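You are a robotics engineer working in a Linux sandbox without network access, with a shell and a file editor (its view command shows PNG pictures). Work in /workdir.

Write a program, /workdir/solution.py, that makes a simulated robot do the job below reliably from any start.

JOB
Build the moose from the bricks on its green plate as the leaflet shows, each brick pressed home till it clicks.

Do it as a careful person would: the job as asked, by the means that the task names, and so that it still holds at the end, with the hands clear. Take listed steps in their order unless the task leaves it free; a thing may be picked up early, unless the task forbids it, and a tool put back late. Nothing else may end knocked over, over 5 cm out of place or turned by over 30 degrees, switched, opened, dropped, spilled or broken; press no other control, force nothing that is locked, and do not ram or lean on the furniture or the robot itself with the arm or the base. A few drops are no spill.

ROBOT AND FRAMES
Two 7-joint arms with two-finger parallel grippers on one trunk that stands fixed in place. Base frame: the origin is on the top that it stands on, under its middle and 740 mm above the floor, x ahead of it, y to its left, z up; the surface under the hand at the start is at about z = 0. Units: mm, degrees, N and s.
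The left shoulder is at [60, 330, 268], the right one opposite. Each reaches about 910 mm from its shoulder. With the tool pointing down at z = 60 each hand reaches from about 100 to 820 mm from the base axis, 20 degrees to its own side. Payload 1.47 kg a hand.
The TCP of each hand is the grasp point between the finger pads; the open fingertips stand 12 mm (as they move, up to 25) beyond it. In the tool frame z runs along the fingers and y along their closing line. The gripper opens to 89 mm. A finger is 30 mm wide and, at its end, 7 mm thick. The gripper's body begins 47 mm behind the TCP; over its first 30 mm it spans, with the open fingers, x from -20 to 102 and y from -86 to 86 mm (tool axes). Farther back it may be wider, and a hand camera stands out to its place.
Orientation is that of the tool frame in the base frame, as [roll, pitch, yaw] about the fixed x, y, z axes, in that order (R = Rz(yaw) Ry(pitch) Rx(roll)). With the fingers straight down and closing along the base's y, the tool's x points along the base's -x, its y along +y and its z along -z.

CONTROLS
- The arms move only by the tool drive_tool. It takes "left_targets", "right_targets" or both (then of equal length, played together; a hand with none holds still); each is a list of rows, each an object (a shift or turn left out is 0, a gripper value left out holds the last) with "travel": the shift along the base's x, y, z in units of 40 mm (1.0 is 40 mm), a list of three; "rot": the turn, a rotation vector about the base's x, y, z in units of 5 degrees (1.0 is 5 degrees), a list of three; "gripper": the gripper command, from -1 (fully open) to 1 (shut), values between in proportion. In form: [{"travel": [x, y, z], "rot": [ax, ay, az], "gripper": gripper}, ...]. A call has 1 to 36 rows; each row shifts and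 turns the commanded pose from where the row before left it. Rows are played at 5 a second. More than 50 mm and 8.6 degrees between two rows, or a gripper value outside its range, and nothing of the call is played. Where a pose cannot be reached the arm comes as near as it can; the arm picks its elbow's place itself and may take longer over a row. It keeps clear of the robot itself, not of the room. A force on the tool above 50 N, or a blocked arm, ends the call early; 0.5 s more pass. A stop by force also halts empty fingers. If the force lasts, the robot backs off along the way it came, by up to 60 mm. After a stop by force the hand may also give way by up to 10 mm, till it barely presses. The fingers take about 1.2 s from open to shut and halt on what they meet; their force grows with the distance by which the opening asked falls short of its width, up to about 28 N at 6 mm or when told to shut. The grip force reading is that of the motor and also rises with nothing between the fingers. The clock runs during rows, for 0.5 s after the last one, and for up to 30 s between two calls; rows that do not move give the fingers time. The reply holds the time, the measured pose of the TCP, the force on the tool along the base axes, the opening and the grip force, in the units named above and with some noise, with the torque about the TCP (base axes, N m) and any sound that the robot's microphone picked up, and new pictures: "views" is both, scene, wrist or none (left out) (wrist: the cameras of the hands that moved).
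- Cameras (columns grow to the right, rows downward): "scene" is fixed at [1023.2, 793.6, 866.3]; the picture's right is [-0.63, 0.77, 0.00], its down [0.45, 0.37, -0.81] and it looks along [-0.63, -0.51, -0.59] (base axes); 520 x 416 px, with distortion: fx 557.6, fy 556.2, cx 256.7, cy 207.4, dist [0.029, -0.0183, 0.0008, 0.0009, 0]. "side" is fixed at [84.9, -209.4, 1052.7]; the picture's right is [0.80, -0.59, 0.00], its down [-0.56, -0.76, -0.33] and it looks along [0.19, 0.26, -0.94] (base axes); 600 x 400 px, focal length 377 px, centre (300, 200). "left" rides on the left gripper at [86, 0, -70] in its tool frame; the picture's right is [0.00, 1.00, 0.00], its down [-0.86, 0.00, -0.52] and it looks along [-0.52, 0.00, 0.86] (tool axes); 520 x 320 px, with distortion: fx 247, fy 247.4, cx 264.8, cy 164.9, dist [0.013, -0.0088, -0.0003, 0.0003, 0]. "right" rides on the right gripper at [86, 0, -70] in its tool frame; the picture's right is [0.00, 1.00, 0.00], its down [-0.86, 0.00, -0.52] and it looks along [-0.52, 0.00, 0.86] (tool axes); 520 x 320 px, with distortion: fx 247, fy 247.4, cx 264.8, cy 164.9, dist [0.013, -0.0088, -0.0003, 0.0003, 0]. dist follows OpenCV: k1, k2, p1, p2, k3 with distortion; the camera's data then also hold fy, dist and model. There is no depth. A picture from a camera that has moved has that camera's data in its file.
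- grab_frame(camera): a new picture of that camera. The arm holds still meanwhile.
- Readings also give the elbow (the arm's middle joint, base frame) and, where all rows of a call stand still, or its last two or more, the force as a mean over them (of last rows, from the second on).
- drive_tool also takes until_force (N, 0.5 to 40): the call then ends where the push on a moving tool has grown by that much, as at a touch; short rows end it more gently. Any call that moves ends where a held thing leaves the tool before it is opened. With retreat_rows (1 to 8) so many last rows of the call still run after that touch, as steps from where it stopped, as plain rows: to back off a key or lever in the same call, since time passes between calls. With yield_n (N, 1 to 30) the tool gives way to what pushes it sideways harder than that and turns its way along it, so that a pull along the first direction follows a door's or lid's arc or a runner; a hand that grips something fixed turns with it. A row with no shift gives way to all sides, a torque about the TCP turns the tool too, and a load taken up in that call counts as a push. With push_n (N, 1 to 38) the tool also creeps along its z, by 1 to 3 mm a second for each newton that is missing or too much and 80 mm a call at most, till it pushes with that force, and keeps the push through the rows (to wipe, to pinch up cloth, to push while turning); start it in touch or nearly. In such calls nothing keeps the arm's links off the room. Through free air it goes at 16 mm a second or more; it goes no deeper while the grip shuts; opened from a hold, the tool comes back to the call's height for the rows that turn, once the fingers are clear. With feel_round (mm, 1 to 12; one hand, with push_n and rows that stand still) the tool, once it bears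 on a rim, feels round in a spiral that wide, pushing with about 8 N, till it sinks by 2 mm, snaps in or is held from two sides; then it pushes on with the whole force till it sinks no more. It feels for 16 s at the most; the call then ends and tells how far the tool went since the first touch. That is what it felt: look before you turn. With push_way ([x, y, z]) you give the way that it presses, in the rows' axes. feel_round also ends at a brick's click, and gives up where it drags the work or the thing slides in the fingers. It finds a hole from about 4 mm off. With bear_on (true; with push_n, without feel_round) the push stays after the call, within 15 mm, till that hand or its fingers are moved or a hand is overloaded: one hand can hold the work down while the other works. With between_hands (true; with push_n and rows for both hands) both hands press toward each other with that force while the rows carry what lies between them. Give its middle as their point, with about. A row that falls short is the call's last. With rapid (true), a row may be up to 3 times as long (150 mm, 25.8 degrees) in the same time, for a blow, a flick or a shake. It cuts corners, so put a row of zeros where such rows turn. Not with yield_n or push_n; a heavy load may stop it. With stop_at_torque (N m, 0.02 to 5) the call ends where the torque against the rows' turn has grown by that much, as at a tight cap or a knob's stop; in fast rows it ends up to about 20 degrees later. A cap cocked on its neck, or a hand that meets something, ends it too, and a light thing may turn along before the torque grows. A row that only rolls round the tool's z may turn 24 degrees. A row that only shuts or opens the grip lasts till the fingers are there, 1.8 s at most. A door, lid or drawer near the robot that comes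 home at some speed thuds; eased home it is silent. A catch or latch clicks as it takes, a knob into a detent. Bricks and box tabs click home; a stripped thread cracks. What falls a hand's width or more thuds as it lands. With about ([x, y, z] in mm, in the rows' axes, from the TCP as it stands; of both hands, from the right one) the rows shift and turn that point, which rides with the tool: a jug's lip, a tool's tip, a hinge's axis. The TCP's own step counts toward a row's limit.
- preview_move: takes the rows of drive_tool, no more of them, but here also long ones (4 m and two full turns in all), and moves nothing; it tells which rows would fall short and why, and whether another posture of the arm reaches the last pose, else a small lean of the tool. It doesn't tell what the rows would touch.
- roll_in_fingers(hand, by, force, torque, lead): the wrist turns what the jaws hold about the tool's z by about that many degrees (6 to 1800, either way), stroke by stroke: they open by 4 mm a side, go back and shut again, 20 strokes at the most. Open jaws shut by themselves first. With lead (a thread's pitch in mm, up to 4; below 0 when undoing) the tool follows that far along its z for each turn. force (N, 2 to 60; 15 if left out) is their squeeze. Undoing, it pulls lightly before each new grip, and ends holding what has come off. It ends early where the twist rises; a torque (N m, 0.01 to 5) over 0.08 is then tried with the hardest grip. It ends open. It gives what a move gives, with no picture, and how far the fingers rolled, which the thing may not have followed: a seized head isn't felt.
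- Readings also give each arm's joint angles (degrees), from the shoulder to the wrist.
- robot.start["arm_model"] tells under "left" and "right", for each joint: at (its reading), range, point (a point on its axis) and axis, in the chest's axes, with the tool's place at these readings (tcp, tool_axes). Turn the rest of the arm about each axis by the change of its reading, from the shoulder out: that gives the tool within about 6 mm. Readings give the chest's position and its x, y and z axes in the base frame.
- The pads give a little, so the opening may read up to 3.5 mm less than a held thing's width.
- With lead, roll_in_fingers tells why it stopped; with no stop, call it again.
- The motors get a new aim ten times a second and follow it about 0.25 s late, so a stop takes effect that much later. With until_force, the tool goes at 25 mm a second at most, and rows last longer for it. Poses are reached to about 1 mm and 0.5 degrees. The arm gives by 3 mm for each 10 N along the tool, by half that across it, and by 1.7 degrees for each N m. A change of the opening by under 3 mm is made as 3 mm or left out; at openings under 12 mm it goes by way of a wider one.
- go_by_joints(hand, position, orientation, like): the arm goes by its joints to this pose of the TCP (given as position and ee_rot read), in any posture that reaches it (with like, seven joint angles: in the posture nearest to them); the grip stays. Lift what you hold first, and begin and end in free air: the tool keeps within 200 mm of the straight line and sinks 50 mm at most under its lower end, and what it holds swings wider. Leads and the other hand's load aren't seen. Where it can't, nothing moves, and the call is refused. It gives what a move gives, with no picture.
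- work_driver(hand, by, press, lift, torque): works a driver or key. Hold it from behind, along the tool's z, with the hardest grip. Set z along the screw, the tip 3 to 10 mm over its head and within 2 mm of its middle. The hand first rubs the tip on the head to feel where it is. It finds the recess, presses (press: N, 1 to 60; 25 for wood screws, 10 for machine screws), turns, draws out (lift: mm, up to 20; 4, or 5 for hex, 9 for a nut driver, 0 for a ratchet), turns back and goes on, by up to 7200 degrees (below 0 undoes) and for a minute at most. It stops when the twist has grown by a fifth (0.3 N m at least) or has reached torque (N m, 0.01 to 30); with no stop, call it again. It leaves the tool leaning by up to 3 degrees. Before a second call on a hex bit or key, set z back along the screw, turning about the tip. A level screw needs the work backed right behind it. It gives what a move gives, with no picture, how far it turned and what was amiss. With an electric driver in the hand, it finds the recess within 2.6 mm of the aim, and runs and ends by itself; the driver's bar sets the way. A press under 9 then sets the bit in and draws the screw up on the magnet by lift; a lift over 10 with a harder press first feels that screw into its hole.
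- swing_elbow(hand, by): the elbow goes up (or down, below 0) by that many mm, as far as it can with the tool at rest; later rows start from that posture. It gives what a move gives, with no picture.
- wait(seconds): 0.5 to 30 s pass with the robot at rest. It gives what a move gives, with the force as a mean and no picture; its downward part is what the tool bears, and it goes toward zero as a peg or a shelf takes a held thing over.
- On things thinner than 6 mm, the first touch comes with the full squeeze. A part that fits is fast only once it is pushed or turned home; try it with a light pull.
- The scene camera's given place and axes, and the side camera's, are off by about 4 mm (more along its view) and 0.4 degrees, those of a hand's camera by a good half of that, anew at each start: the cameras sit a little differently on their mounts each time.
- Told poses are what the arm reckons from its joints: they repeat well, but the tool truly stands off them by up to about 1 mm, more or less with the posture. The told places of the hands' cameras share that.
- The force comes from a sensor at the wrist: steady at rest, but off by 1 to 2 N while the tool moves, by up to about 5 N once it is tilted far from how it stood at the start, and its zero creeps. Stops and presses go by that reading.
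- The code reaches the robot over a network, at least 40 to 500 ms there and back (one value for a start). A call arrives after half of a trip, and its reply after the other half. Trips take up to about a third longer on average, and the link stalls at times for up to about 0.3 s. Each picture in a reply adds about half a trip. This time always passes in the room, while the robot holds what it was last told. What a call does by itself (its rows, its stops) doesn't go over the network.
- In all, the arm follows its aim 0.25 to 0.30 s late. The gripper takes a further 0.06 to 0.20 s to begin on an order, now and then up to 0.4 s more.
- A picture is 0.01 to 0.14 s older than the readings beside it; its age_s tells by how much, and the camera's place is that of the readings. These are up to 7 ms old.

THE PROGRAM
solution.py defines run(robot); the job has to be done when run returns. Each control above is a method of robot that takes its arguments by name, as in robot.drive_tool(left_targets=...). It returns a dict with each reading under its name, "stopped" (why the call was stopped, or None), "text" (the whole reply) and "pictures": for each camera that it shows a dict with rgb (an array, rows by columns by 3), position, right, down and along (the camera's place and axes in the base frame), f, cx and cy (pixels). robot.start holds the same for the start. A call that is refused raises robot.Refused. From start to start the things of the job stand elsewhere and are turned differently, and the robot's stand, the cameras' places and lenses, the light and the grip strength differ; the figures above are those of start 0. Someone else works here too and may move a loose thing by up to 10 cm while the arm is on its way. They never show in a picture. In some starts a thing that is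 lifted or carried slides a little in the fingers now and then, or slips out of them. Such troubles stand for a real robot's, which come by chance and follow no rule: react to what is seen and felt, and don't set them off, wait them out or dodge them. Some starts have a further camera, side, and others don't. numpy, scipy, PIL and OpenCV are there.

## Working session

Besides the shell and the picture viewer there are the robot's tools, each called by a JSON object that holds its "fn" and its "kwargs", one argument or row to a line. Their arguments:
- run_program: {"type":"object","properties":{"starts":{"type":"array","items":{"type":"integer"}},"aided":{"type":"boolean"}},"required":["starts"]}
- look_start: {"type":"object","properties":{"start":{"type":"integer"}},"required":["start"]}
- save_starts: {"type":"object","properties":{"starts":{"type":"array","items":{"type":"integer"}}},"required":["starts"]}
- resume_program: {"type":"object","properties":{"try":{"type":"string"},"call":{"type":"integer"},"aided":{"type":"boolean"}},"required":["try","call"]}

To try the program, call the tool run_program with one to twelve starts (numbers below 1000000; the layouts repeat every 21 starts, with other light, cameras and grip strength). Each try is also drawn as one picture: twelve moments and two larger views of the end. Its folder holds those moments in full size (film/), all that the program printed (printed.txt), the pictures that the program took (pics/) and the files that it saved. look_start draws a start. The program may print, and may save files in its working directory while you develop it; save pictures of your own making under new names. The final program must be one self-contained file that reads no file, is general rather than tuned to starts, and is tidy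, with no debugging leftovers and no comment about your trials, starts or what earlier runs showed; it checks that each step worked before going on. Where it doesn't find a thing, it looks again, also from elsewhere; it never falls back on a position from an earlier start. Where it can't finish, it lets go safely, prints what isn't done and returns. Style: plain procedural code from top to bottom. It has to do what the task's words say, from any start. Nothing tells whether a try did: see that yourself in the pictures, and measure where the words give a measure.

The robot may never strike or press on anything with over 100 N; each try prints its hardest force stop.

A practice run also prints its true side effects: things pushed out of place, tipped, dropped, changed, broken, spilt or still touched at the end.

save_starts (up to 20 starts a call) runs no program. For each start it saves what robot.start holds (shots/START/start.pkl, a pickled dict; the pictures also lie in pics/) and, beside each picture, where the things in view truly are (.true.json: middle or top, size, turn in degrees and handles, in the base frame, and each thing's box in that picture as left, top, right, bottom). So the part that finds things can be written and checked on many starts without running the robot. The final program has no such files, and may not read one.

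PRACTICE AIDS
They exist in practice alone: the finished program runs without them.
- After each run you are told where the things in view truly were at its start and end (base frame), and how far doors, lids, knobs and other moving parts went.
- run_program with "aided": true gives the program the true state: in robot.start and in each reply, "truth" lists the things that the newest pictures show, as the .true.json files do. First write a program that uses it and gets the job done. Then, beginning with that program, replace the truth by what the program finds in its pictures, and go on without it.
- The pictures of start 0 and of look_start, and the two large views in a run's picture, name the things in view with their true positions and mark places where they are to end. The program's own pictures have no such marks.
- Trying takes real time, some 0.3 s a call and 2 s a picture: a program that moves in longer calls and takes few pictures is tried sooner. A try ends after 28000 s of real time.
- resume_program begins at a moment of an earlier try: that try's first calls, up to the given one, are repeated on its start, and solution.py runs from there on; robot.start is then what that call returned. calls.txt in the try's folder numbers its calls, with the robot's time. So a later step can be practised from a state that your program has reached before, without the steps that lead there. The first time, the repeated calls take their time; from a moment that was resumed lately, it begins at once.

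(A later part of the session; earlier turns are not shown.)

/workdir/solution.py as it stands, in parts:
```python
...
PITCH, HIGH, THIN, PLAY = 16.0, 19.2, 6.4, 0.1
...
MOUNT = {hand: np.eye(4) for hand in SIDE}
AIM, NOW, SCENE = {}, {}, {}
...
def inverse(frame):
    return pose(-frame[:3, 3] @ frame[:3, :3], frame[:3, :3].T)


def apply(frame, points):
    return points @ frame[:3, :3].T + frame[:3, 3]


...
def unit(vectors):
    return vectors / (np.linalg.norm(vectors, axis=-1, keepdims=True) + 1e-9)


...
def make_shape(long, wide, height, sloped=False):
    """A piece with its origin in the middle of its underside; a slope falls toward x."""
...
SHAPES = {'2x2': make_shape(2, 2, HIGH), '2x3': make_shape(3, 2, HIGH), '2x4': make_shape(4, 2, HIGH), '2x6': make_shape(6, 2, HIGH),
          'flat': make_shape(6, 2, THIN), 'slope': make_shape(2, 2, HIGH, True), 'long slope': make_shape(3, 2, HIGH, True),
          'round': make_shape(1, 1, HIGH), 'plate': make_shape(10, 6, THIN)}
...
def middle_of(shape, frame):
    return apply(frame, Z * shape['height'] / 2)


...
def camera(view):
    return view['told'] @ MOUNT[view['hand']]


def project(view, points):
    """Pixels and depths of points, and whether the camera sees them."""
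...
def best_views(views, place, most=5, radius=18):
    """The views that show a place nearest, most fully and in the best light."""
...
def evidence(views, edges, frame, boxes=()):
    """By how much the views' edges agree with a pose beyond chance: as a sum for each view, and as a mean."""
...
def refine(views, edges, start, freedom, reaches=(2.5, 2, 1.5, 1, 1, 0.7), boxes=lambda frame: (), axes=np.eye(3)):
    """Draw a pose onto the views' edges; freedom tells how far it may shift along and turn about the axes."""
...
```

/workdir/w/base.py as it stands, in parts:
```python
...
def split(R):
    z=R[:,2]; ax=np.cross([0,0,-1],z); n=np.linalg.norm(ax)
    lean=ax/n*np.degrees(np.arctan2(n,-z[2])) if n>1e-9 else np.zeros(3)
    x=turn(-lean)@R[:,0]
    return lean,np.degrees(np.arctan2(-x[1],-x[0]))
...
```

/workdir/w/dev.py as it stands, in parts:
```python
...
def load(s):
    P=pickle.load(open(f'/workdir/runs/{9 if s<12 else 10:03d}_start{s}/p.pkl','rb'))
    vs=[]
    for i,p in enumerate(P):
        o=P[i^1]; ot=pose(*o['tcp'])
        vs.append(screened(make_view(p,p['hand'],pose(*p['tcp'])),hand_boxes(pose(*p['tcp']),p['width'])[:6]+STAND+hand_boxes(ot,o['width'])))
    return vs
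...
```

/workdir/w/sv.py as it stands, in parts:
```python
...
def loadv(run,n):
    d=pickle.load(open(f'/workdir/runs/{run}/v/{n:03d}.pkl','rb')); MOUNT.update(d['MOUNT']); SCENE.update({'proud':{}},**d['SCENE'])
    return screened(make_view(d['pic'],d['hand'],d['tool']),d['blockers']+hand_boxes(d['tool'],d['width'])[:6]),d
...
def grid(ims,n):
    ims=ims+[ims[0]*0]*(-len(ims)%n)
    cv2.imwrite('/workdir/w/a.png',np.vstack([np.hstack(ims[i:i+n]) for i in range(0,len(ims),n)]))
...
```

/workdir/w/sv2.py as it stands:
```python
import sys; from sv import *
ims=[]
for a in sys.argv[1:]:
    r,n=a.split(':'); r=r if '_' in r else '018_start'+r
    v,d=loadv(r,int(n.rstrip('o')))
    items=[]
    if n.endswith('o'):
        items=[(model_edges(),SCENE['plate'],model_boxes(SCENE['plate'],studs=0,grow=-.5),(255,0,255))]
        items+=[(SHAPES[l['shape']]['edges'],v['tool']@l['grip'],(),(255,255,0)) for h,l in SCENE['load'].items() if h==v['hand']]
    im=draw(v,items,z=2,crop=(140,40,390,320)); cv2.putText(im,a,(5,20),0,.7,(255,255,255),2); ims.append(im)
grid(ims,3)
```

```bash
cd /workdir/runs; awk '/^13 /{p=1} /^15 /{p=0} p' 021_start68/log.txt | grep -v "^   no " | cut -c1-200; echo =====;  awk '/^7 /{p=1} /^8 /{p=0} p' 021_start69/log.txt | grep -v "^   no " | cut -c1-200
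```

```text
13 black long slope [ 373. -434. 9.] right -1.9 t 802.7 1900
  seen [-0.6 -0.4 0.1 -0. 0. -0. ] 0.23 23 v70 err [-0.5, 0.4, -0.2] 0.3 False ['long slope 25', '2x2 14']
  shut 31.6 19.9 [0.4 0. 0.2]
  load [-1.3 -0. -0.5 0. -2.8 -0. ] [ 0.14 -0.14 -0.12 -0.04 -0.18 -0.12 -0.17 -0.03]
  model [-0.1 0.5 0.1 0.1 0. -0.1] 0.39 0.13 v71 err [0.2, 0.3, 0.4] -0.6
   ['heard: pop']
  push 4.5/14 4.2/18 2.9/21 1.3/22 0.8/26 0.2/27r -0.2/26r POP at [ 0.5 -0.8] drift [0. 0.2] [-1.3 -0.6]
  model [ 1.3 0.3 0.4 0.3 -0.1 0.3] 0.23 0.02 v72 err [-0.5, 0.7, 0.7] 0.7
   ['heard: pop']
  push 3.8/8 3.8/15 3.8/21 3.7/27 POP at [ 0.2 -0.1] drift [0.1 0. ] [-1.5 -1.9]
  STRUCK 13 3.7000000000000166
  model [ 0.7 0.2 0.5 0.1 -0.1 -0.1] 0.33 0.09 v73 err [0.1, 0.8, 0.8] 0.6
  push 0.3/4 CLICK at [-0.5 0.6] drift [-0.3 -0.7] [-0.9 -0.6]
  move long slope right [325 54 144 -51 0 0 0] 0 [345. 95. 37.] 875.3
  seen [-0.9 0.2 -1.1 -0. 2. -0.2] 0.22 14 v74 err [-0.7, 0.3, 0.2] 0.5 True []
13 black long slope [344. 95. 9.] right -1.1 t 899.4 2190
  seen [ 0.4 1. 0. -0. 0. -0.3] -0.09 -9 v75 err [-0.4, 0.2, -0.2] -0.3 False []
  loose 5 [('long slope', [195, 104, 26], 74, 0.17), ('long slope', [345, 97, 19], 0, 0.08)] missing []
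  move long slope left [365 -65 46 -47 28 5 0] 11 [343. 115. 45.] 931.8
  seen [ -0.1 -2.7 -1.1 -0.1 -2.9 -12.3] -0.24 -24 v79 True []
  unwind left [-29.4, -23.5, 93.9, 134.8, 14.3, 72.6, -61.3]
  loose 5 [('long slope', [346, 97, 19], 0, 0.44), ('long slope', [188, 234, 28], 100, 0.2), ('long slope', [209, 183, 14], 83, 0.18), ('long slope', [209, 131, 14], 82, 0.17), ('long slope', [189, 16
13 black long slope [346. 97. 9.] left -0.5 t 1003.4 2364
  seen [-1.7 -0.9 0.1 -0. 0. -1. ] 0.05 5 v83 err [-0.9, -0.3, -0.2] -0.3 True []
  load [-2.5 -0.4 -0.6 -0. -3. -0. ] [ 0.1 -0.29 -0.02 -0.24 -0.21 -0.14 -0.17 -0.13]
  model [ 0.4 -0.1 -0. 0.1 -0.1 -0.4] 0.36 0.10 v84 err [-0.5, 0.8, 0.3] 0.2
  stopped left stopped in row 6 (left hand): the force on the tool changed by as much as was asked; the c [ 0.5 0.2 11. -0. 0.2 0.2]
  unwind left [-56.1, 25.8, 93.6, 145.1, -38.9, 43.4, 38.0]
13 black long slope [345. 95. 9.] left -1.8 t 1048.1 2464
  seen [ 1.2 -0.6 0. 0. 0. -0.2] 0.11 11 v85 err [-0.6, 0.3, -0.3] -0.2 False ['long slope 11', 'slope 8']
  loose 5 [('long slope', [346, 95, 19], 0, 0.22)] missing []
13 black long slope [346. 95. 9.] right -0.1 t 1084.8 2530
  seen [-0.4 -0.8 -0. 0. 0. 0.4] 0.00 0 v89 err [-0.9, -0.3, -0.3] 0.3 True []
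  load [-1.7 -0.2 -0.7 -0. -3.2 0. ] [ 0.1 -0.22 -0.13 -0.07 -0.23 -0.13 -0.12 -0.09]
  model [-0.2 -0.2 0.1 0.1 -0.1 0.2] 0.38 0.12 v90 err [-0.7, 0.5, 0.4] 0.4
  stopped right stopped in row 6 (right hand): the force on the tool changed by as much as was asked; the  [ 0.4 0.7 10.8 0.1 -0.3 0.2]
13 black long slope [345. 95. 9.] right -1.3 t 1122.5 2617
  seen [ 1.7 1. 0. -0. 0. 0.2] -0.04 -4 v91 err [-0.5, -0.1, -0.3] 0.2 False []
  loose 5 [('long slope', [347, 97, 19], 0, 0.1)] missing []
13 black long slope [347. 97. 9.] left -2.0 t 1159.6 2680
  seen [-1.1 -0.5 0.1 -0. 0. 0.1] -0.02 -2 v95 err [-0.9, 0.1, -0.2] -0.3 True []
  shut 31.6 19.4 [0.3 0.7 0.2]
  load [-1.9 0.1 -0.7 0. -3.2 0. ] [ 0.1 -0.27 -0.14 -0.04 -0.19 -0.13 -0.17 -0.12]
  model [ 0.4 0.1 0.3 0.1 -0.1 -0.1] 0.35 0.12 v96 err [-0.4, 0.7, 0.6] 0.2
  stopped left stopped in row 6 (left hand): the force on the tool changed by as much as was asked; the c [ 0.1 0.4 10.8 0.1 0. 0.3]
13 black long slope [346. 95. 9.] right 1.9 t 1202.8 2759
  seen [ 1. -0.4 -0. 0. 0. 0.7] 0.02 3 v97 err [-0.4, 0.5, -0.3] 0.7 False []
  loose 5 [('long slope', [347, 95, 19], 0, 0.16)] missing []
13 black long slope [347. 95. 9.] None t 1247.5 2825
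  move long slope left [377 -39 37 9 0 0 0] 0 [350. 92. 37.] 1247.5
  seen [-0. -0.1 0. -0. 0. -0.1] 0.06 6 v101 err [0.1, 0.6, -0.3] -0.0 True []
  shut 31.6 19.6 [0.4 0.8 0. ]
13 black long slope [345. 95. 9.] None t 1276.0 2878
  unwind left [-35.9, -8.2, 76.6, 147.5, 13.7, 35.2, -0.6]
  move long slope left [370 -40 37 10 0 0 0] 0 [345. 95. 37.] 1284.3
  seen [ 0.3 0.3 -0. 0. 0. -0.6] 0.13 13 v102 err [-0.6, 0.9, -0.3] -0.6 False ['slope 12', '2x2 9']
  shut 31.6 19.3 [0. 0. 0.3]
13 black long slope [345. 94. 9.] None t 1307.0 2935
  move long slope left [427 -38 39 8 8 13 0] 0 [351. 95. 39.] 1307.0
  seen [ 0.2 0. 0. 0. 0. -0.2] 0.14 13 v103 err [-0.7, 0.4, -0.3] -0.2 False ['long slope 14', '2x2 9']
13 black long slope [345. 94. 9.] left -2.0 t 1329.6 2985
  seen [-0.7 0.4 0.1 -0. 0.1 0.1] -0.00 -0 v104 err [-0.9, 0.7, -0.2] 0.1 False []
  loose 5 [('long slope', [345, 95, 19], 0, 0.22)] missing []
13 black long slope [345. 95. 9.] right -0.6 t 1364.3 3044
  seen [ 0. -0.7 -0. 0. -0. 0.2] -0.07 -7 v108 err [0.0, 0.3, -0.3] 0.1 True []
  load [-2.6 -0.1 -0.6 -0. -2.9 0. ] [ 0.1 -0.25 -0.02 -0.23 -0.21 -0.15 -0.17 -0.11]
  model [-0.2 -0.4 -0.1 0.1 -0.1 0.1] 0.38 0.12 v109 err [-0.6, 0.3, 0.2] 0.4
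  push 3.0/11 0.6/10 CLICK at [ 0.2 -0.5] drift [0.5 0.3] [ 1.3 -0.1]
14 beige flat [ 288. -414. 9.] right -0.5 t 1398.8 3141
  seen [-0.1 -0.2 0.2 0. -0. 0. ] 0.47 116 v110 err [-0.1, 0.5, 0.5] 0.5 False ['flat 116', '2x6 85']
  load [ 0. 0.2 0. -0. 0. 0.1] 0.48
  model [ 2.8 0.9 0.8 0.1 0. -0. ] 0.23 0.01 v111 err [-0.7, 0.1, 1.1] 0.4
  push 4.6/12 4.6/18 2.1/19 at [0.7 0.6] drift [0.8 0.4] [0.8 0. ]
  model [-0. 0.3 1.1 0. 0.2 -0. ] 0.26 -0.03 v112 err [0.3, 0.5, 1.4] 0.3
  push 4.2/10 4.2/17 4.2/22 4.2/29 at [ 0.3 -0.5] drift [-0.1 0. ] [-2.6 -1.9]
  STRUCK 14 4.150000000000006
  move flat right [382 52 162 40 0 0 0] 0 [381. 125. 36.] 1452.6
  seen [ 0. 1.2 -0.1 0.6 -0.6 -0.2] 0.45 105 v113 err [-0.4, -0.0, 0.0] 0.2 True []
14 beige flat [346. 125. 9.] left -0.7 t 1485.2 3358
  seen [-0.3 1.1 0.3 0. 0. -0.1] 0.48 118 v114 err [0.4, 0.9, 0.8] -0.1 False ['flat 118', '2x6 59']
  load [-0.5 0. -0.2 0. -0.6 0. ] 0.42
  model [-0.4 -0. 0.6 0. 0.1 -0.3] 0.32 0.03 v115 err [-0.1, 0.5, 0.9] 0.0
  push 3.4/9 2.1/12 at [0.3 0.1] drift [-0.3 0.2] [-1.1 1.2]
  model [-0.1 0.4 0.4 0.3 -0. -0.3] 0.32 -0.00 v116 err [-0.3, 0.9, 0.7] -0.3
  push 1.2/4 0.2/9 CLICK at [-0.6 0.3] drift [-0.5 0.4] [-0.2 2.1]
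=====
7 yellow 2x2 [345. 95. 9.] right -1.6 t 399.3 1176
  seen [-0.2 0.4 0.2 -0. 0. -0.1] 0.42 48 v52 err [0.4, 0.7, -0.1] -0.1 False ['2x2 48', 'slope 35']
  load [ 1.2 -0.1 1.2 -0. 0.3 0. ] 0.38
  model [-0.8 -0.2 0.2 0.1 0.1 -0. ] 0.37 0.04 v53 err [-0.0, 0.1, 0.5] 0.2
  push 6.4/19 4.3/20 1.9/20 0.1/20 -0.1/29 -0.3/28r -0.7/27r -0.9/24r -0.9/30r -0.9/31r -0.9/31 at [1. 0.6] drift [0.6 0.4] [ 0.6 -0.6]
  unwind right [-68.8, 29.9, 113.2, 147.5, -36.0, 51.0, -18.6]
  model [ 0. 0. 0.1 0. 0. -0. ] 0.30 0.10 v54 err [0.0, -0.8, 0.4] 0.2
  push 4.1/14 4.0/18 4.0/25 4.0/31 at [0.5 0.4] drift [0. 0.5] [-1.3 -2.1]
  STRUCK 7 4.049999999999984
  move 2x2 right [390 36 88 -56 5 14 0] 12 [356. 89. 39.] 462.1
  seen [-1. -0.3 -1.3 0.6 -1.2 -0.5] 0.45 43 v55 err [-1.5, 0.6, -1.7] -1.3 True []
7 yellow 2x2 [345. 95. 9.] right -1.6 t 484.1 1409
  seen [ 1.4 -1. 0.1 0. 0. -0. ] 0.45 52 v56 err [-0.2, 0.1, -0.2] -0.0 False ['2x2 52', '2x3 36']
  load [ 1.8 0.1 1. -0. -0.1 0. ] 0.38
  model [ 0.2 1.6 0.4 0.1 0. -0.2] 0.37 0.01 v57 err [0.2, -0.3, 0.7] 0.0
  push 6.6/19 4.4/20 2.2/20 0.3/21 0.1/25 -0.1/27r -0.2/27r -0.1/28r -0.2/27r -0.3/28r -0.4/25 at [1.2 0.2] drift [0.4 0.5] [2.7 1.7]
  unwind right [-67.8, 29.5, 112.7, 146.8, -35.4, 51.3, -18.4]
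  model [ 0.3 0.4 0.3 0.1 -0. 0. ] 0.31 0.12 v58 err [-0.4, 0.2, 0.6] 0.1
  push 4.2/11 4.2/18 4.2/26 4.2/30 at [-0.1 0.1] drift [0.1 0. ] [-1.3 -1.5]
  STRUCK 7 4.150000000000006
  move 2x2 right [392 37 88 -56 5 14 0] 12 [356. 89. 39.] 547.2
  seen [-1.3 -1.6 -1.1 0.6 -1.4 -1. ] 0.45 44 v59 err [-1.1, 1.4, -1.4] -0.9 True []
7 yellow 2x2 [346. 94. 9.] right -1.6 t 569.1 1684
  seen [ 2.9 -1.7 0.2 -0. 0. 0.1] 0.44 50 v60 err [-0.0, 0.7, -0.1] 0.1 False ['2x2 50', 'slope 35']
  load [ 0.2 -0.1 -0.5 0. 0.4 -0. ] 0.45
  model [-0.4 0.4 0.1 0.1 0.1 -0.2] 0.36 0.04 v61 err [0.2, -0.4, 0.4] -0.1
  push 2.0/10 0.8/16 CLICK at [-0.1 -0.1] drift [-0.3 -0.1] [-2.4 -2.7]
  unwind right [-66.7, 29.7, 111.9, 146.6, -36.2, 51.4, -17.3]
```

```bash
cd /workdir/runs; ls 021_start64; sed -n 900,905p 021_start64/calls.txt | cut -c1-400; python3 - <<'E'
import glob,re,collections
P=collections.defaultdict(list)
for f in sorted(glob.glob('02[01]_*/log.txt')):
    if 'start63' in f or 'start57' in f: continue
    cur=None; first=False
    for l in open(f):
        m=re.match(r'(\d+) ',l)
        if m: cur=int(m[1]); first=True
        if l.startswith('  load'): ld=re.findall(r'[-\d.]+',l.split(']')[0])
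        if l.startswith('  push') and first and cur<15:
            first=False; P[cur].append(f[9:11]+':'+l[7:l.index(' at ')].replace(' CLICK','!').replace('CLICK','!')+'(z%s)'%ld[2])
for k in (0,3,6,8,9,10,11,12,13,14): print(k,' | '.join(P[k]))
E
```

```text
calls.txt
cp
film
film.png
log.txt
pics
printed.txt
solution.py
v
900 1413.8 s drive_tool
901 1414.7 s drive_tool
902 1415.5 s drive_tool
903 1416.6 s drive_tool
904 1417.5 s drive_tool
905 1418.4 s drive_tool
0 51:3.3/7 1.2/9 0.2/14!(z-0.2) | 54:2.9/8 -0.0/8!(z-0.2) | 55:3.8/15 3.6/22 3.5/26(z0.2) | 56:3.1/9 0.3/9!(z-0.1) | 58:1.7/8 0.0/13!(z-0.3) | 59:3.1/8 1.4/9 0.0/14!(z-0.1) | 60:0.7/7 0.3/13!(z-0.2) | 61:4.3/16 4.2/23 4.0/26(z-0.4) | 67:3.1/9 1.2/9 0.2/16!(z-0.4) | 74:1.1/9 0.2/18!(z-0.1) | 83:4.5/12 4.6/18 3.9/24(z-0.3) | 64:1.6/8 0.1/15!(z-0.2) | 65:3.3/9 0.4/10!(z-0.4) | 66:1.3/6 0.1/10!(z-0.2) | 68:0.6/8 0.1/16!(z-0.6) | 69:2.4/10 0.3/13!(z-0.5) | 70:2.2/8 0.2/10!(z-0.3) | 71:1.7/9 0.4/13!(z-0.4) | 73:2.8/8 0.4/10!(z-0.3) | 78:2.3/8 -0.1/9 -0.6/16!(z-0.3) | 81:3.0/9 0.2/12!(z-0.3) | 88:2.9/9 0.3/10!(z-0.3)
3 51:6.5/18 6.5/25(z1.6) | 54:3.0/10 0.3/9!(z-0.4) | 55:4.6/21 4.5/20 3.1/29(z0.2) | 56:6.7/17 6.5/20 6.4/27(z1.3) | 58:2.3/9 0.6/10!(z-0.5) | 59:3.1/10 0.7/11!(z-0.5) | 60:1.1/8 0.2/15!(z-0.6) | 61:1.2/8 -0.3/12!(z-0.2) | 67:2.6/11 0.3/11!(z-0.2) | 74:2.6/10 0.5/11!(z-0.4) | 83:4.2/19 4.1/24(z-0.3) | 64:4.5/14 0.1/11!(z-0.6) | 65:3.1/10 0.4/10!(z-0.4) | 66:4.5/17 4.4/22 2.8/23 1.3/24 0.8/24r 0.3/26r 0.1/25r -0.0/30r -4.0/16r(z-0.3) | 68:2.9/9 0.2/9!(z-0.3) | 69:3.4/10 0.6/8!(z-0.5) | 70:4.3/12 0.3/9!(z-0.3) | 71:1.8/10 0.4/15!(z-0.3) | 73:2.8/8 0.7/13!(z-0.4) | 78:4.7/10 4.4/18 3.2/20 1.8/21 1.7/26 1.4/27r 1.1/26r 0.9/26r 0.9/25r 0.8/27r 0.8/29(z-0.4) | 78:1.4/8 0.3/13!(z-0.5) | 81:3.1/10 0.8/10!(z-0.5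) | 88:2.6/9 -0.0/9!(z-0.2)
6 51:2.8/8 2.7/15 1.7/17 0.6/20 -0.2/25 -0.5/30!(z0.1) | 54:3.1/8 2.8/14 0.9/17 -0.1/21 -1.1/26!(z-0.) | 55:2.2/10 1.9/17 -0.5/18 -0.9/27!(z0.8) | 56:4.6/11 2.8/13 1.1/14 0.6/22!(z-0.6) | 58:3.7/12 3.2/18 0.7/19! 0.4/26 -0.4/29 -3.0/31 -3.4/36 -9.2/26r(z-0.4) | 59:3.3/12 3.0/17 1.0/18 0.5/23!(z-0.4) | 60:3.6/12 2.2/17 0.9/17!(z1.1) | 61:3.5/10 3.3/15 1.0/16 0.6/20 -1.1/27!(z-0.1) | 67:3.5/12 3.0/18 1.0/18 0.3/24!(z-0.8) | 74:3.5/12 3.3/17 0.5/19!(z-0.6) | 83:4.6/9 2.0/16 POP,!(z-0.5) | 64:3.7/13 2.6/17 0.8/20!(z-0.1) | 65:3.5/14 1.7/16 0.6/19 0.3/28!(z-0.9) | 66:3.4/9 2.7/16 1.0/17 -0.3/22!(z-0.1) | 68:3.6/10 3.3/16 0.9/16 -1.5/19!(z-0.8) | 69:3.4/15 0.3/17!(z-0.2) | 70:3.1/11 2.8/16 0.5/16 -0.0/22!(z-0.2) | 71:3.8/10 3.5/15 0.6/16 0.3/21!(z-0.3) | 73:3.1/14 0.8/16 -0.4/23!(z-0.3) | 78:3.4/8 3.3/15 1.2/15 0.3/19!(z-0.5) | 81:3.2/11 2.9/18 0.3/17!(z-0.4) | 88:3.3/10 3.0/17 0.5/17 -0.0/27!(z-0.5)
8 51:3.3/9 2.9/13 0.3/13!(z-0.2) | 54:4.4/14 4.3/20 4.2/26 2.8/31(z-0.5) | 55:4.1/10 3.9/13 1.7/14 1.7/19 0.6/22!(z-0.9) | 56:3.2/9 1.7/12 0.3/16!(z-0.3) | 58:4.4/13 1.2/13 0.3/18!(z-0.5) | 59:3.3/11 2.8/15 0.4/16 0.3/22!(z-0.2) | 60:3.4/10 2.9/15 0.4/16!(z-0.5) | 61:3.3/12 1.7/13 0.3/17!(z-0.7) | 67:3.3/10 1.0/12 0.2/19!(z-0.7) | 74:3.5/11 1.3/12 0.9/17!(z-0.7) | 83:4.6/15 4.4/24 4.1/27 4.0/30(z-0.6) | 64:6.7/14 6.6/18 6.5/24 6.2/28 5.2/29 3.6/29(z-2.2) | 64:3.6/9 3.3/13 0.4/13!(z-0.4) | 65:3.7/11 1.0/12 1.0/18 0.2/23!(z-0.7) | 66:3.3/10 1.1/12 0.2/17!(z-0.3) | 68:3.3/13 0.7/12!(z-0.5) | 69:4.4/13 4.0/20 2.4/20 0.8/24 -2.4/18 -9.1/20(z-0.5) | 70:3.3/10 3.0/15 0.3/14 0.0/20!(z-0.5) | 71:3.8/9 2.0/13 1.1/14 0.3/22!(z-0.6) | 73:3.2/12 0.7/13 0.1/20!(z-0.2) | 78:3.5/11 1.5/12 0.4/17!(z-0.4) | 81:3.7/8 3.1/14 0.9/13 0.4/20!(z-0.5) | 88:3.1/11 0.3/12 0.1/18!(z-0.5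)
9 51:3.0/9 2.5/15 0.0/16!(z-0.5) | 54:4.6/13 2.7/15 0.7/17 0.0/26!(z-0.1) | 55:2.8/9 2.3/15 -0.2/17!(z0.2) | 56:3.0/10 2.8/15 0.4/16!(z-0.4) | 58:3.2/12 0.8/13 0.1/18!(z-0.1) | 59:3.6/9 3.3/13 0.6/13 0.6/19 0.4/23!(z-0.3) | 60:3.2/10 1.7/13 0.3/15!(z-0.4) | 61:3.0/11 2.6/15 0.3/16!(z-0.2) | 67:3.5/10 3.2/14 0.5/16 0.5/22 -0.1/26!(z-0.4) | 74:3.3/10 2.9/15 0.7/14 0.4/22!(z-0.2) | 83:3.7/11 1.0/13 0.6/20!(z-0.5) | 64:3.0/10 2.8/15 0.4/16 0.1/21!(z-0.2) | 65:3.3/11 1.6/12 0.4/17!(z-0.4) | 66:3.0/10 2.0/15 1.2/19 -0.4/21!(z0.7) | 68:4.0/13 3.7/19 -1.2/13!(z-0.4) | 69:3.2/11 1.8/14 0.1/18!(z-0.5) | 70:3.1/9 2.8/15 0.2/15 -0.3/24!(z-0.6) | 71:3.2/10 2.8/15 0.4/15 -0.2/21!(z-0.4) | 73:3.4/12 0.2/14!(z0.) | 78:4.8/13 2.4/13 0.6/17!(z-0.6) | 81:1.7/6 1.3/13 -0.6/13 -1.4/18!(z-0.3) | 88:3.1/10 2.9/14 0.2/13 0.2/20!(z-0.1)
10 51:3.7/9 0.9/10!(z-0.9) | 54:2.8/10 0.7/12!(z-0.5) | 55:3.4/10 0.6/11!(z-0.7) | 56:3.4/9 0.7/11 0.6/16!(z-0.4) | 58:4.3/14 4.0/19 3.9/24(z-0.4) | 59:3.3/10 0.5/11!(z-0.4) | 60:3.0/9 0.5/9!(z-0.2) | 61:3.4/10 0.9/10 0.7/16!(z-0.4) | 67:4.2/10 4.1/16 0.1/14!(z0.1) | 74:3.5/8 0.6/9!(z-0.7) | 83:3.3/11 0.5/12!(z-0.3) | 64:2.9/9 0.1/10!(z-0.3) | 65:3.0/10 0.5/11!(z-0.4) | 66:2.3/10 0.6/10!(z-0.3) | 68:3.3/9 0.6/9 0.2/16!(z-0.1) | 69:3.3/8 0.6/10!(z-0.5) | 70:3.1/11 0.5/11!(z-0.4) | 71:3.3/10 0.5/10!(z-0.5) | 73:3.1/10 0.6/9!(z-0.4) | 78:2.6/8 -0.2/10!(z-0.) | 81:3.1/10 0.5/9!(z-0.2) | 88:3.1/10 0.7/10 0.3/14!(z0.2)
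11 51:3.2/8 2.8/14 0.1/14 0.0/21 -0.5/26!(z0.2) | 54:4.5/10 1.8/12 0.4/15!(z-0.5) | 55:2.7/9 2.4/16 -0.3/17 -0.8/23!(z-0.1) | 56:3.3/9 2.9/16 0.4/17!(z-0.1) | 58:3.2/10 2.9/16 0.8/17 -0.2/22!(z-0.3) | 59:2.8/6 2.5/11 2.5/15 0.1/17 0.0/23 -0.7/26!(z0.1) | 61:4.4/12 1.4/12 -0.2/19!(z-0.4) | 67:3.4/10 3.0/15 0.7/16 0.3/22!(z-0.2) | 74:3.7/11 3.4/15 0.7/16 0.3/23!(z-0.4) | 83:3.3/12 1.1/15 0.5/20!(z-0.3) | 64:3.2/10 3.0/15 0.1/15!(z-0.2) | 65:3.4/11 3.0/16 0.8/15 -0.1/23!(z-0.6) | 66:3.5/9 3.2/14 0.1/14!(z-0.) | 68:3.1/12 0.9/14 -0.0/17!(z-0.4) | 69:4.4/11 4.4/15 3.4/18 2.0/20 1.4/27 -10.0/14(z-0.7) | 70:3.3/8 3.0/14 0.4/14 0.2/18!(z-0.2) | 71:3.5/11 3.2/16 0.5/17 -0.2/24!(z-0.6) | 73:3.3/12 2.5/16 0.6/16 -0.5/22!(z-0.3) | 78:3.2/14 2.9/17 0.3/18!(z-0.6) | 81:3.1/11 2.7/16 -0.3/16!(z0.1) | 88:3.5/11 3.2/15 0.7/17!(z-0.3)
12 51:2.9/9 0.2/11!(z-0.2) | 54:3.2/10 0.3/11!(z-0.3) | 55:2.2/8 0.9/10 0.4/15 0.1/23!(z-0.1) | 56:3.1/10 0.4/9!(z-0.4) | 58:2.8/10 0.7/11!(z-0.6) | 59:3.2/10 0.8/10!(z-0.4) | 61:2.9/10 0.4/10!(z-0.1) | 67:2.7/10 0.5/10 0.0/15!(z-0.2) | 74:3.2/8 0.7/9 0.3/16!(z-0.4) | 83:2.6/10 0.8/13!(z-0.6) | 64:3.3/10 0.5/10!(z-0.3) | 65:4.6/12 4.2/16 4.0/23 3.1/25(z-0.6) | 66:5.3/16 5.2/22 4.4/23 3.2/23 2.3/23 0.9/23 0.6/27 0.5/27r 0.4/25r -3.5/20r!(z1.) | 68:2.8/10 0.4/10!(z-0.3) | 69:3.2/10 0.7/11!(z-0.3) | 70:2.7/10 0.5/12!(z-0.3) | 71:3.1/10 0.5/11!(z-0.8) | 73:2.6/11 0.5/12 0.1/18!(z-0.3) | 78:3.4/9 0.9/10 0.4/17!(z-0.3) | 81:3.4/10 0.6/10!(z-0.5) | 88:2.8/9 0.3/8!(z-0.3)
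13 51:3.7/10 1.1/10!(z-1.) | 54:3.0/10 1.6/12!(z-1.3) | 55:2.9/9 0.6/10 0.3/15!(z-0.2) | 56:3.7/10 1.8/10 0.6/13!(z-0.9) | 58:3.3/9 0.8/11 0.7/16 0.3/21!(z-0.5) | 59:3.5/7 3.1/11 0.9/12 0.9/16 0.6/22 0.1/23!(z-0.6) | 61:3.2/8 0.6/10 0.4/14!(z-0.5) | 67:3.8/9 1.1/10 0.7/16!(z-0.6) | 74:3.5/9 1.4/10 0.6/14!(z-0.6) | 83:3.4/8 1.0/10 0.5/15!(z-0.5) | 64:2.8/10 0.2/10!(z-0.2) | 65:3.4/11 0.5/11!(z-0.6) | 66:3.3/8 2.9/12 0.3/13!(z-0.5) | 68:4.5/14 4.2/18 2.9/21 1.3/22 0.8/26 0.2/27r -0.2/26r POP(z-0.5) | 68:3.0/11 0.6/10!(z-0.6) | 69:3.3/10 0.5/10!(z-0.5) | 70:3.6/10 0.9/10!(z-0.9) | 71:3.4/9 1.2/11 0.7/16 0.2/20!(z-0.5) | 73:3.3/8 1.6/10 0.3/14!(z-0.4) | 78:2.1/10 1.1/11!(z-0.9) | 81:2.7/10 0.4/16!(z-0.9) | 88:3.8/9 2.0/10 0.8/15!(z-0.7)
14 51:2.7/8 1.6/13(z-0.1) | 54:3.2/8 2.1/12(z-0.3) | 55:2.7/10 2.6/15 2.3/20(z0.1) | 56:2.5/7 1.4/10(z0.2) | 58:3.1/9 2.1/13(z-0.3) | 59:3.2/9 2.3/13(z-0.5) | 61:3.2/9 2.2/13(z-0.3) | 67:2.7/9 2.1/13(z0.1) | 74:3.5/8 2.2/11(z-0.1) | 83:2.9/9 2.3/13(z-0.) | 64:2.6/9 2.5/13 2.2/20(z-0.4) | 65:5.2/12 5.3/19 5.2/24(z-0.7) | 66:3.1/6 2.1/11(z-0.4) | 68:4.6/12 4.6/18 2.1/19(z0.) | 68:3.4/9 2.1/12(z-0.2) | 69:3.3/9 2.8/15 2.6/19 2.4/24(z-0.3) | 70:2.3/9(z-0.1) | 71:1.7/8(z-0.4) | 73:3.5/8 3.4/14 3.3/21 3.3/24(z-0.1) | 73:1.5/6(z0.3) | 78:3.2/10 2.4/12 2.2/22(z-0.4) | 81:3.1/9 1.1/11(z0.) | 88:4.0/10 3.9/15 3.8/20 3.7/24(z0.2)
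```

```bash
cd /workdir/runs; grep -h -E "r ?CLICK" 01[678]_*/log.txt 02*/log.txt | cut -c1-150 | head -20; python3 - <<'E'
import glob,re,collections,numpy as np
A=[]
for f in sorted(glob.glob('02[01]_*/log.txt')):
    if 'start63' in f or 'start57' in f: continue
    L=open(f).read().split('\n')
    for i,l in enumerate(L):
        m=re.match(r'(\d+) ',l)
        if m: cur=int(m[1]); first=True
        if l.startswith('  load') and first:
            first=False
            ld=np.array([float(x) for x in re.findall(r'[-\d.]+',l.split(']')[0])]); A.append(ld)
            if abs(ld[0])>1.0 or abs(ld[2]+.35)>.9 or abs(ld[4])>4:
                nxt=[x for x in L[i+1:i+6] if x.startswith('  push')][:1]; b=[x for x in L[i+1:i+6] if x.startswith('  bearing')][:1]
                tot=ld[:3]+np.array([float(x) for x in re.findall(r'[-\d.]+',b[0].split('] [')[1])])[:3] if b else None
                print(f[9:11],cur,l[7:90],'|',nxt and nxt[0][7:50],'| total',None if tot is None else np.round(tot,1))
A=np.array(A); print(len(A),np.percentile(A,[5,25,50,75,95],axis=0))
E
cat ../w/o0.txt ../w/o1.txt | wc -l
```

```text
  push 4.1/2 3.0/1 2.5/4 2.5/4 2.4/4 2.4/4 0.6/3 0.6/3 0.1/5 0.1/5 0.1/6 -0.0/7 -0.0/7 -0.1/7r CLICK at [-0.8 -0.2] drift [-0.6 -0.9] [ 0.2 -1.5]
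  push 1.4/5 -0.1/10 -0.2/16 -1.3/20 -2.2/24 -2.4/26r -2.6/25r -2.6/28r -2.6/28r -2.8/28r CLICK at [-0.3 -0.8] drift [1.1 0.4] [-2.8 3. ]
  push 5.3/16 5.2/22 4.4/23 3.2/23 2.3/23 0.9/23 0.6/27 0.5/27r 0.4/25r -3.5/20r CLICK at [1. 0.] drift [-2. 1.2] [ 0.6 -0.4]
  push 4.1/15 4.0/21 3.5/22 2.2/22 1.6/25 1.2/27r 0.5/24r -3.4/1r CLICK at [ 0.7 -0.9] drift [-1.9 2.9] [-0.2 0.6]
51 3 [ 1.4 0.1 1.6 0. 1.3 -0. ] 0.41 | 6.5/18 6.5/25 at [ 1.3 -0.6] drift [1.4 0.7 | total [-1.1  0.1  3.9]
51 9 [-2. 0.1 4.1 0. -6.3 0. ] [ 0.13 0.27 -0.11 0.31 -0.22 -0.16 -0.09 0.09] | 3.0/9 2.5/15 0.0/16 CLICK at [0.2 0. ] drif | total None
51 17 [ 1.3 0.4 0.2 0. -0.4 0. ] 0.43 | 5.5/6 at [3. 0.1] drift [ 0.6 -0.2] [ 0.1 - | total [-0.1  0.1  1.5]
51 17 [ 1.2 -0.1 0.3 -0. -0.3 -0. ] 0.44 | 5.2/5 at [2.9 0.5] drift [1. 0.] [-0.6 -0.2 | total None
54 4 [1.6 0.3 1.2 0. 1.1 0. ] 0.41 | 6.5/20 6.3/22 6.2/26 at [ 0.8 -0.6] drift [ | total [-1.   0.2  3.2]
54 13 [ 0.2 0. -1.3 -0. -3.7 0. ] [ 0.16 -0. -0.08 -0.14 -0.21 -0.09 -0.13 0.04] | 3.0/10 1.6/12 CLICK at [-0.1 0.3] drift [0. | total None
55 0 [-1.2 -0. 0.2 0.1 0.1 -0.1] 0.49 | 3.8/15 3.6/22 3.5/26 at [-0.3 -0.6] drift [ | total [-0.9 -0.2 -0.5]
55 1 [-1.4 -0.1 -0. 0. 0.5 -0. ] 0.47 | 2.7/7 -0.3/8 CLICK at [-0.4 -0.1] drift [0. | total None
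55 6 [-1.5 0.5 0.8 0. -0. -0.3] 0.34 | 2.2/10 1.9/17 -0.5/18 -0.9/27 CLICK at [ 0. | total None
55 7 [-1.2 0.3 -0.1 0. 0.6 -0. ] 0.42 | 3.6/13 3.5/18 3.4/26 at [ 0.5 -0.3] drift [ | total [-0.8  0.3 -0.9]
55 11 [ 1.7 -0.1 -0.1 0. -0.2 -0.1] [ 0.2 0.09 -0.25 0.09 -0.28 -0.26 -0.26 0.03] | 2.7/9 2.4/16 -0.3/17 -0.8/23 CLICK at [-0.2 | total None
55 18 [-1.1 -0.1 -0.1 0. -0. -0. ] 0.40 | 3.9/3 3.9/4 at [2.4 0.2] drift [-0.1 -0.4]  | total [-0.2 -0.1 -0.4]
55 18 [-1.2 -0.3 0. -0. -0.3 0. ] 0.48 | 3.9/2 3.6/6 at [2.8 0.1] drift [0.1 0.1] [- | total [-0.4 -0.3 -0.6]
55 18 [-1.1 -0.2 0. -0. -0. 0. ] 0.45 | 3.7/2 3.6/5 at [3. 0.] drift [ 0.2 -0.1] [- | total [-0.7 -0.2 -0.6]
56 3 [ 1.8 0. 1.3 0. 0.3 -0. ] 0.37 | 6.7/17 6.5/20 6.4/27 at [1. 1.2] drift [1.1 | total [0.3 0.  3.5]
56 7 [ 1.1 0.5 -0.3 0. 0.1 -0. ] 0.45 | 4.5/14 4.4/21 -0.1/16 CLICK at [0.5 0.4] dr | total None
60 6 [ 0.4 -0. 1.1 0. -0.1 0.1] 0.42 | 3.6/12 2.2/17 0.9/17 CLICK at [0.1 0.1] dri | total None
60 7 [ 1.4 0.3 1.1 0. -0. 0. ] 0.35 | 3.7/11 2.5/16 CLICK at [ 0.9 -0.1] drift [  | total None
60 11 [-0.7 0.1 1. 0. -3.4 0. ] 0.35 | [] | total None
61 17 [ 2. -0.4 0.4 -0. -0.4 0. ] 0.51 | 4.4/4 4.4/3 3.6/3 3.6/3 2.7/3 CLICK at [2.8 | total None
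61 18 [-2. -0.1 -0.1 -0. 0.2 0. ] 0.32 | 4.8/4 4.8/4 4.8/4 4.8/4 4.2/6 at [ 2.6 -0.2 | total [-1.9 -0.6 -0.1]
61 18 [ 1.6 -0. 0.3 -0. 0.1 0. ] 0.45 | 5.5/6 at [ 2.6 -0.4] drift [0.1 0.3] [-1.4  | total [ 0.4 -0.2  1.6]
67 13 [-2.2 0.2 -0.6 -0. -3.5 0. ] [ 0.01 -0.35 -0.1 -0.35 -0.38 -0.23 -0.28 -0.19] | 3.8/9 1.1/10 0.7/16 CLICK at [-0.1 0. ] dri | total None
64 8 [-0.9 0.4 -2.2 0. -0.7 0. ] [ 0.15 -0.31 0.03 -0.29 -0.28 -0.18 -0.05 -0.11] | 6.7/14 6.6/18 6.5/24 6.2/28 5.2/29 3.6/29 a | total [-1.9  0.5 -2.8]
65 13 [-2.4 -0.2 -0.6 -0. -3.4 -0. ] [ 0.01 -0.31 -0.11 -0.36 -0.3 -0.25 -0.28 -0.19] | 3.4/11 0.5/11 CLICK at [ 0.2 -0.3] drift [0 | total None
66 1 [ 2.2 0.1 1.5 0. -0.1 -0. ] 0.49 | 6.1/20 5.6/23 4.5/23 3.6/23 2.1/23 -2.8/18  | total None
66 9 [1. 0. 0.7 0. 3. 0. ] [ 0.25 0.12 -0.01 0.16 -0.19 -0.27 -0.15 -0.2 ] | 3.0/10 2.0/15 1.2/19 -0.4/21 CLICK at [ 0.1 | total None
66 12 [ 1.1 -0.1 1. 0. 0.3 -0. ] 0.41 | 5.3/16 5.2/22 4.4/23 3.2/23 2.3/23 0.9/23 0 | total None
68 13 [-1.3 -0. -0.5 0. -2.8 -0. ] [ 0.14 -0.14 -0.12 -0.04 -0.18 -0.12 -0.17 -0.03] | 4.5/14 4.2/18 2.9/21 1.3/22 0.8/26 0.2/27r  | total None
68 13 [-2.5 -0.4 -0.6 -0. -3. -0. ] [ 0.1 -0.29 -0.02 -0.24 -0.21 -0.14 -0.17 -0.13] | [] | total None
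68 13 [-1.7 -0.2 -0.7 -0. -3.2 0. ] [ 0.1 -0.22 -0.13 -0.07 -0.23 -0.13 -0.12 -0.09] | [] | total None
68 13 [-1.9 0.1 -0.7 0. -3.2 0. ] [ 0.1 -0.27 -0.14 -0.04 -0.19 -0.13 -0.17 -0.12] | [] | total None
68 13 [-2.6 -0.1 -0.6 -0. -2.9 0. ] [ 0.1 -0.25 -0.02 -0.23 -0.21 -0.15 -0.17 -0.11] | 3.0/11 0.6/10 CLICK at [ 0.2 -0.5] drift [0 | total None
69 4 [ 1.5 -0.1 1.2 -0. 1.1 0. ] 0.39 | 2.5/9 2.0/16 CLICK at [ 1.5 -0.5] drift [1. | total None
69 7 [ 1.2 -0.1 1.2 -0. 0.3 0. ] 0.38 | 6.4/19 4.3/20 1.9/20 0.1/20 -0.1/29 -0.3/28 | total None
69 7 [ 1.8 0.1 1. -0. -0.1 0. ] 0.38 | 6.6/19 4.4/20 2.2/20 0.3/21 0.1/25 -0.1/27r | total None
69 13 [-2. -0.1 -0.5 -0. -3. 0. ] [ 0.03 -0.38 -0.09 -0.2 -0.3 -0.22 -0.27 -0.18] | 3.3/10 0.5/10 CLICK at [0. 0.3] drift [-0.2 | total None
70 16 [ 1.8 -0.2 0.9 -0. 1.2 0. ] [ 0.28 0.17 -0.21 0.22 0.07 -0.32 0.04 -0.08] | 6.3/5.7 at [ 3.3 -0.7] drift [0.2 0.3] [-1. | total [0.2 0.  3. ]
81 2 [ 0.8 -0. 1.1 0. 0.2 -0. ] 0.48 | 1.8/12 CLICK at [0.7 0.1] drift [-0.1 -0.8] | total None
81 13 [-2.4 0.2 -0.9 0. -3.1 -0. ] [ 0.08 -0.25 -0.04 -0.2 -0.24 -0.24 -0.23 -0.14] | 2.7/10 0.4/16 CLICK at [-0.1 0.5] drift [-0 | total None
81 16 [ 2.1 -0. -0.1 -0. -0.5 0. ] 0.45 | 6.2/5.1 at [ 2.7 -0.7] drift [0.2 0. ] [-0. | total [ 0.7 -0.   1.9]
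88 13 [-1.1 -0.7 -0.7 -0. -2.5 -0. ] [ 0.19 -0. 0.06 0.04 -0.25 -0.24 -0.27 -0.05] | 3.8/9 2.0/10 0.8/15 CLICK at [ 0. -0.3] dri | total None
453 [[-0.9 -0.3 -0.7  0.  -1.2  0. ]
 [-0.4 -0.1 -0.4  0.  -0.1  0. ]
 [ 0.   0.  -0.3  0.   0.2  0. ]
 [ 0.2  0.2 -0.1  0.   0.5  0. ]
 [ 0.8  0.4  0.2  0.   1.2  0.1]]
6
```

```bash
cd /workdir/w; python3 sv2.py 021_start68:75 021_start68:89 021_start68:108 021_start68:84o 021_start68:90 021_start64:63o
```

```text
(no output)
```

View /workdir/w/a.png

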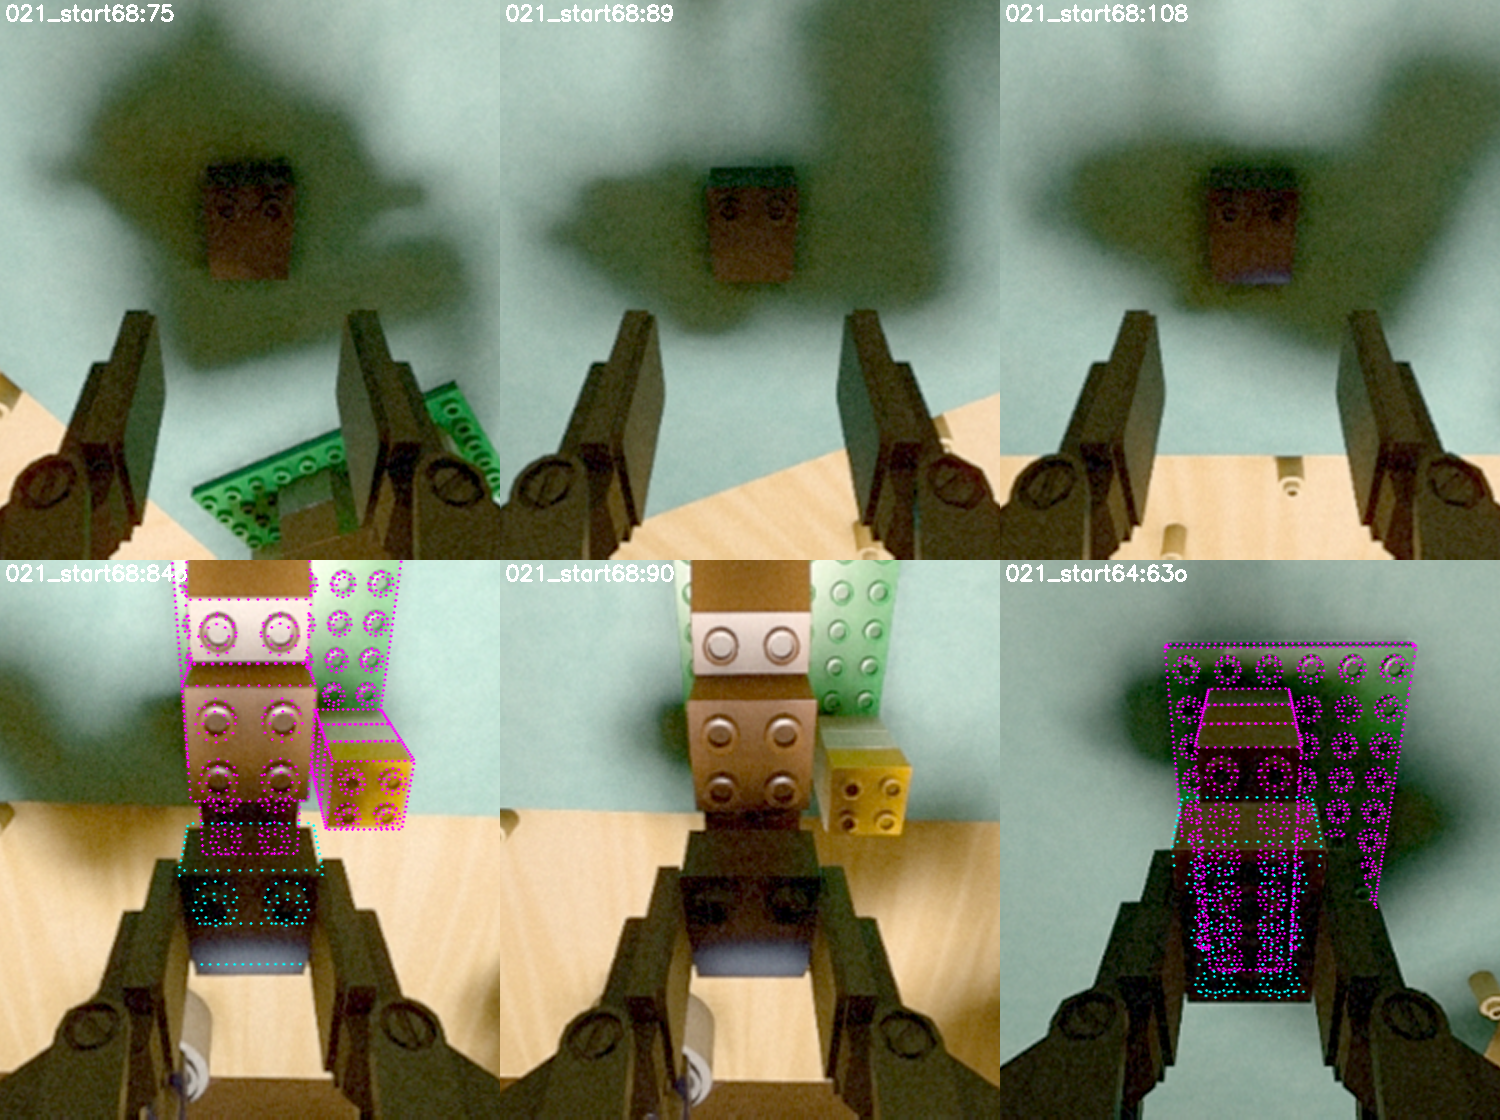

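```bash
cd /workdir/w; cat > t35.py <<'E'
from sv import *
import solution as S, glob
ims=[]; tot={}
for run in ['021_start70','021_start88','020_start51','020_start54','020_start56','020_start74','021_start71','020_start83']:
    cp=pickle.load(open(sorted(glob.glob(f'/workdir/runs/{run}/cp/*step*'))[0],'rb'))
    views=[loadv(run,n)[0] for n in range(28)]; MOUNT.update(cp['MOUNT']); SCENE.update(cp['SCENE'])
    for t in SCENE['loose']:
        if not SHAPES[t['shape']]['sloped'] or t['mean']<.25: continue
        vs=best_views(views,t['pose'][:3,3],6); r=[]
        for lip in (2.5,3.5,4.5,5.5,6.5,7.5,8.5):
            S.LIP=lip; sh=make_shape(SHAPES[t['shape']]['long'],2,HIGH,True)
            f=refine(vs,sh['edges'],t['pose'],[5,5,.5,.2,.2,10]); r.append(evidence(vs,sh['edges'],f)[1])
        tot.setdefault(t['shape'],[]).append(r); S.LIP=3.5
        if t['shape']=='long slope':
            v=max(vs,key=lambda v:abs(unit(apply(inverse(t['pose']),camera(v)[:3,3]))[1]))
            c=project(v,middle_of(SHAPES['long slope'],t['pose']))[0]
            im=cv2.getRectSubPix(np.ascontiguousarray(v['rgb'][...,::-1]),(60,60),tuple(map(float,c))); ims.append(cv2.resize(((im/255)**.5*255).astype(np.uint8),None,fx=6,fy=6,interpolation=cv2.INTER_CUBIC))
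for k,r in tot.items(): print(k,len(r),np.round(np.mean(r,0),3))
grid(ims,4)
E
python3 t35.py
```

```text
slope 23 [0.428 0.436 0.44  0.443 0.441 0.44  0.437]
long slope 8 [0.437 0.441 0.444 0.447 0.448 0.448 0.442]
```

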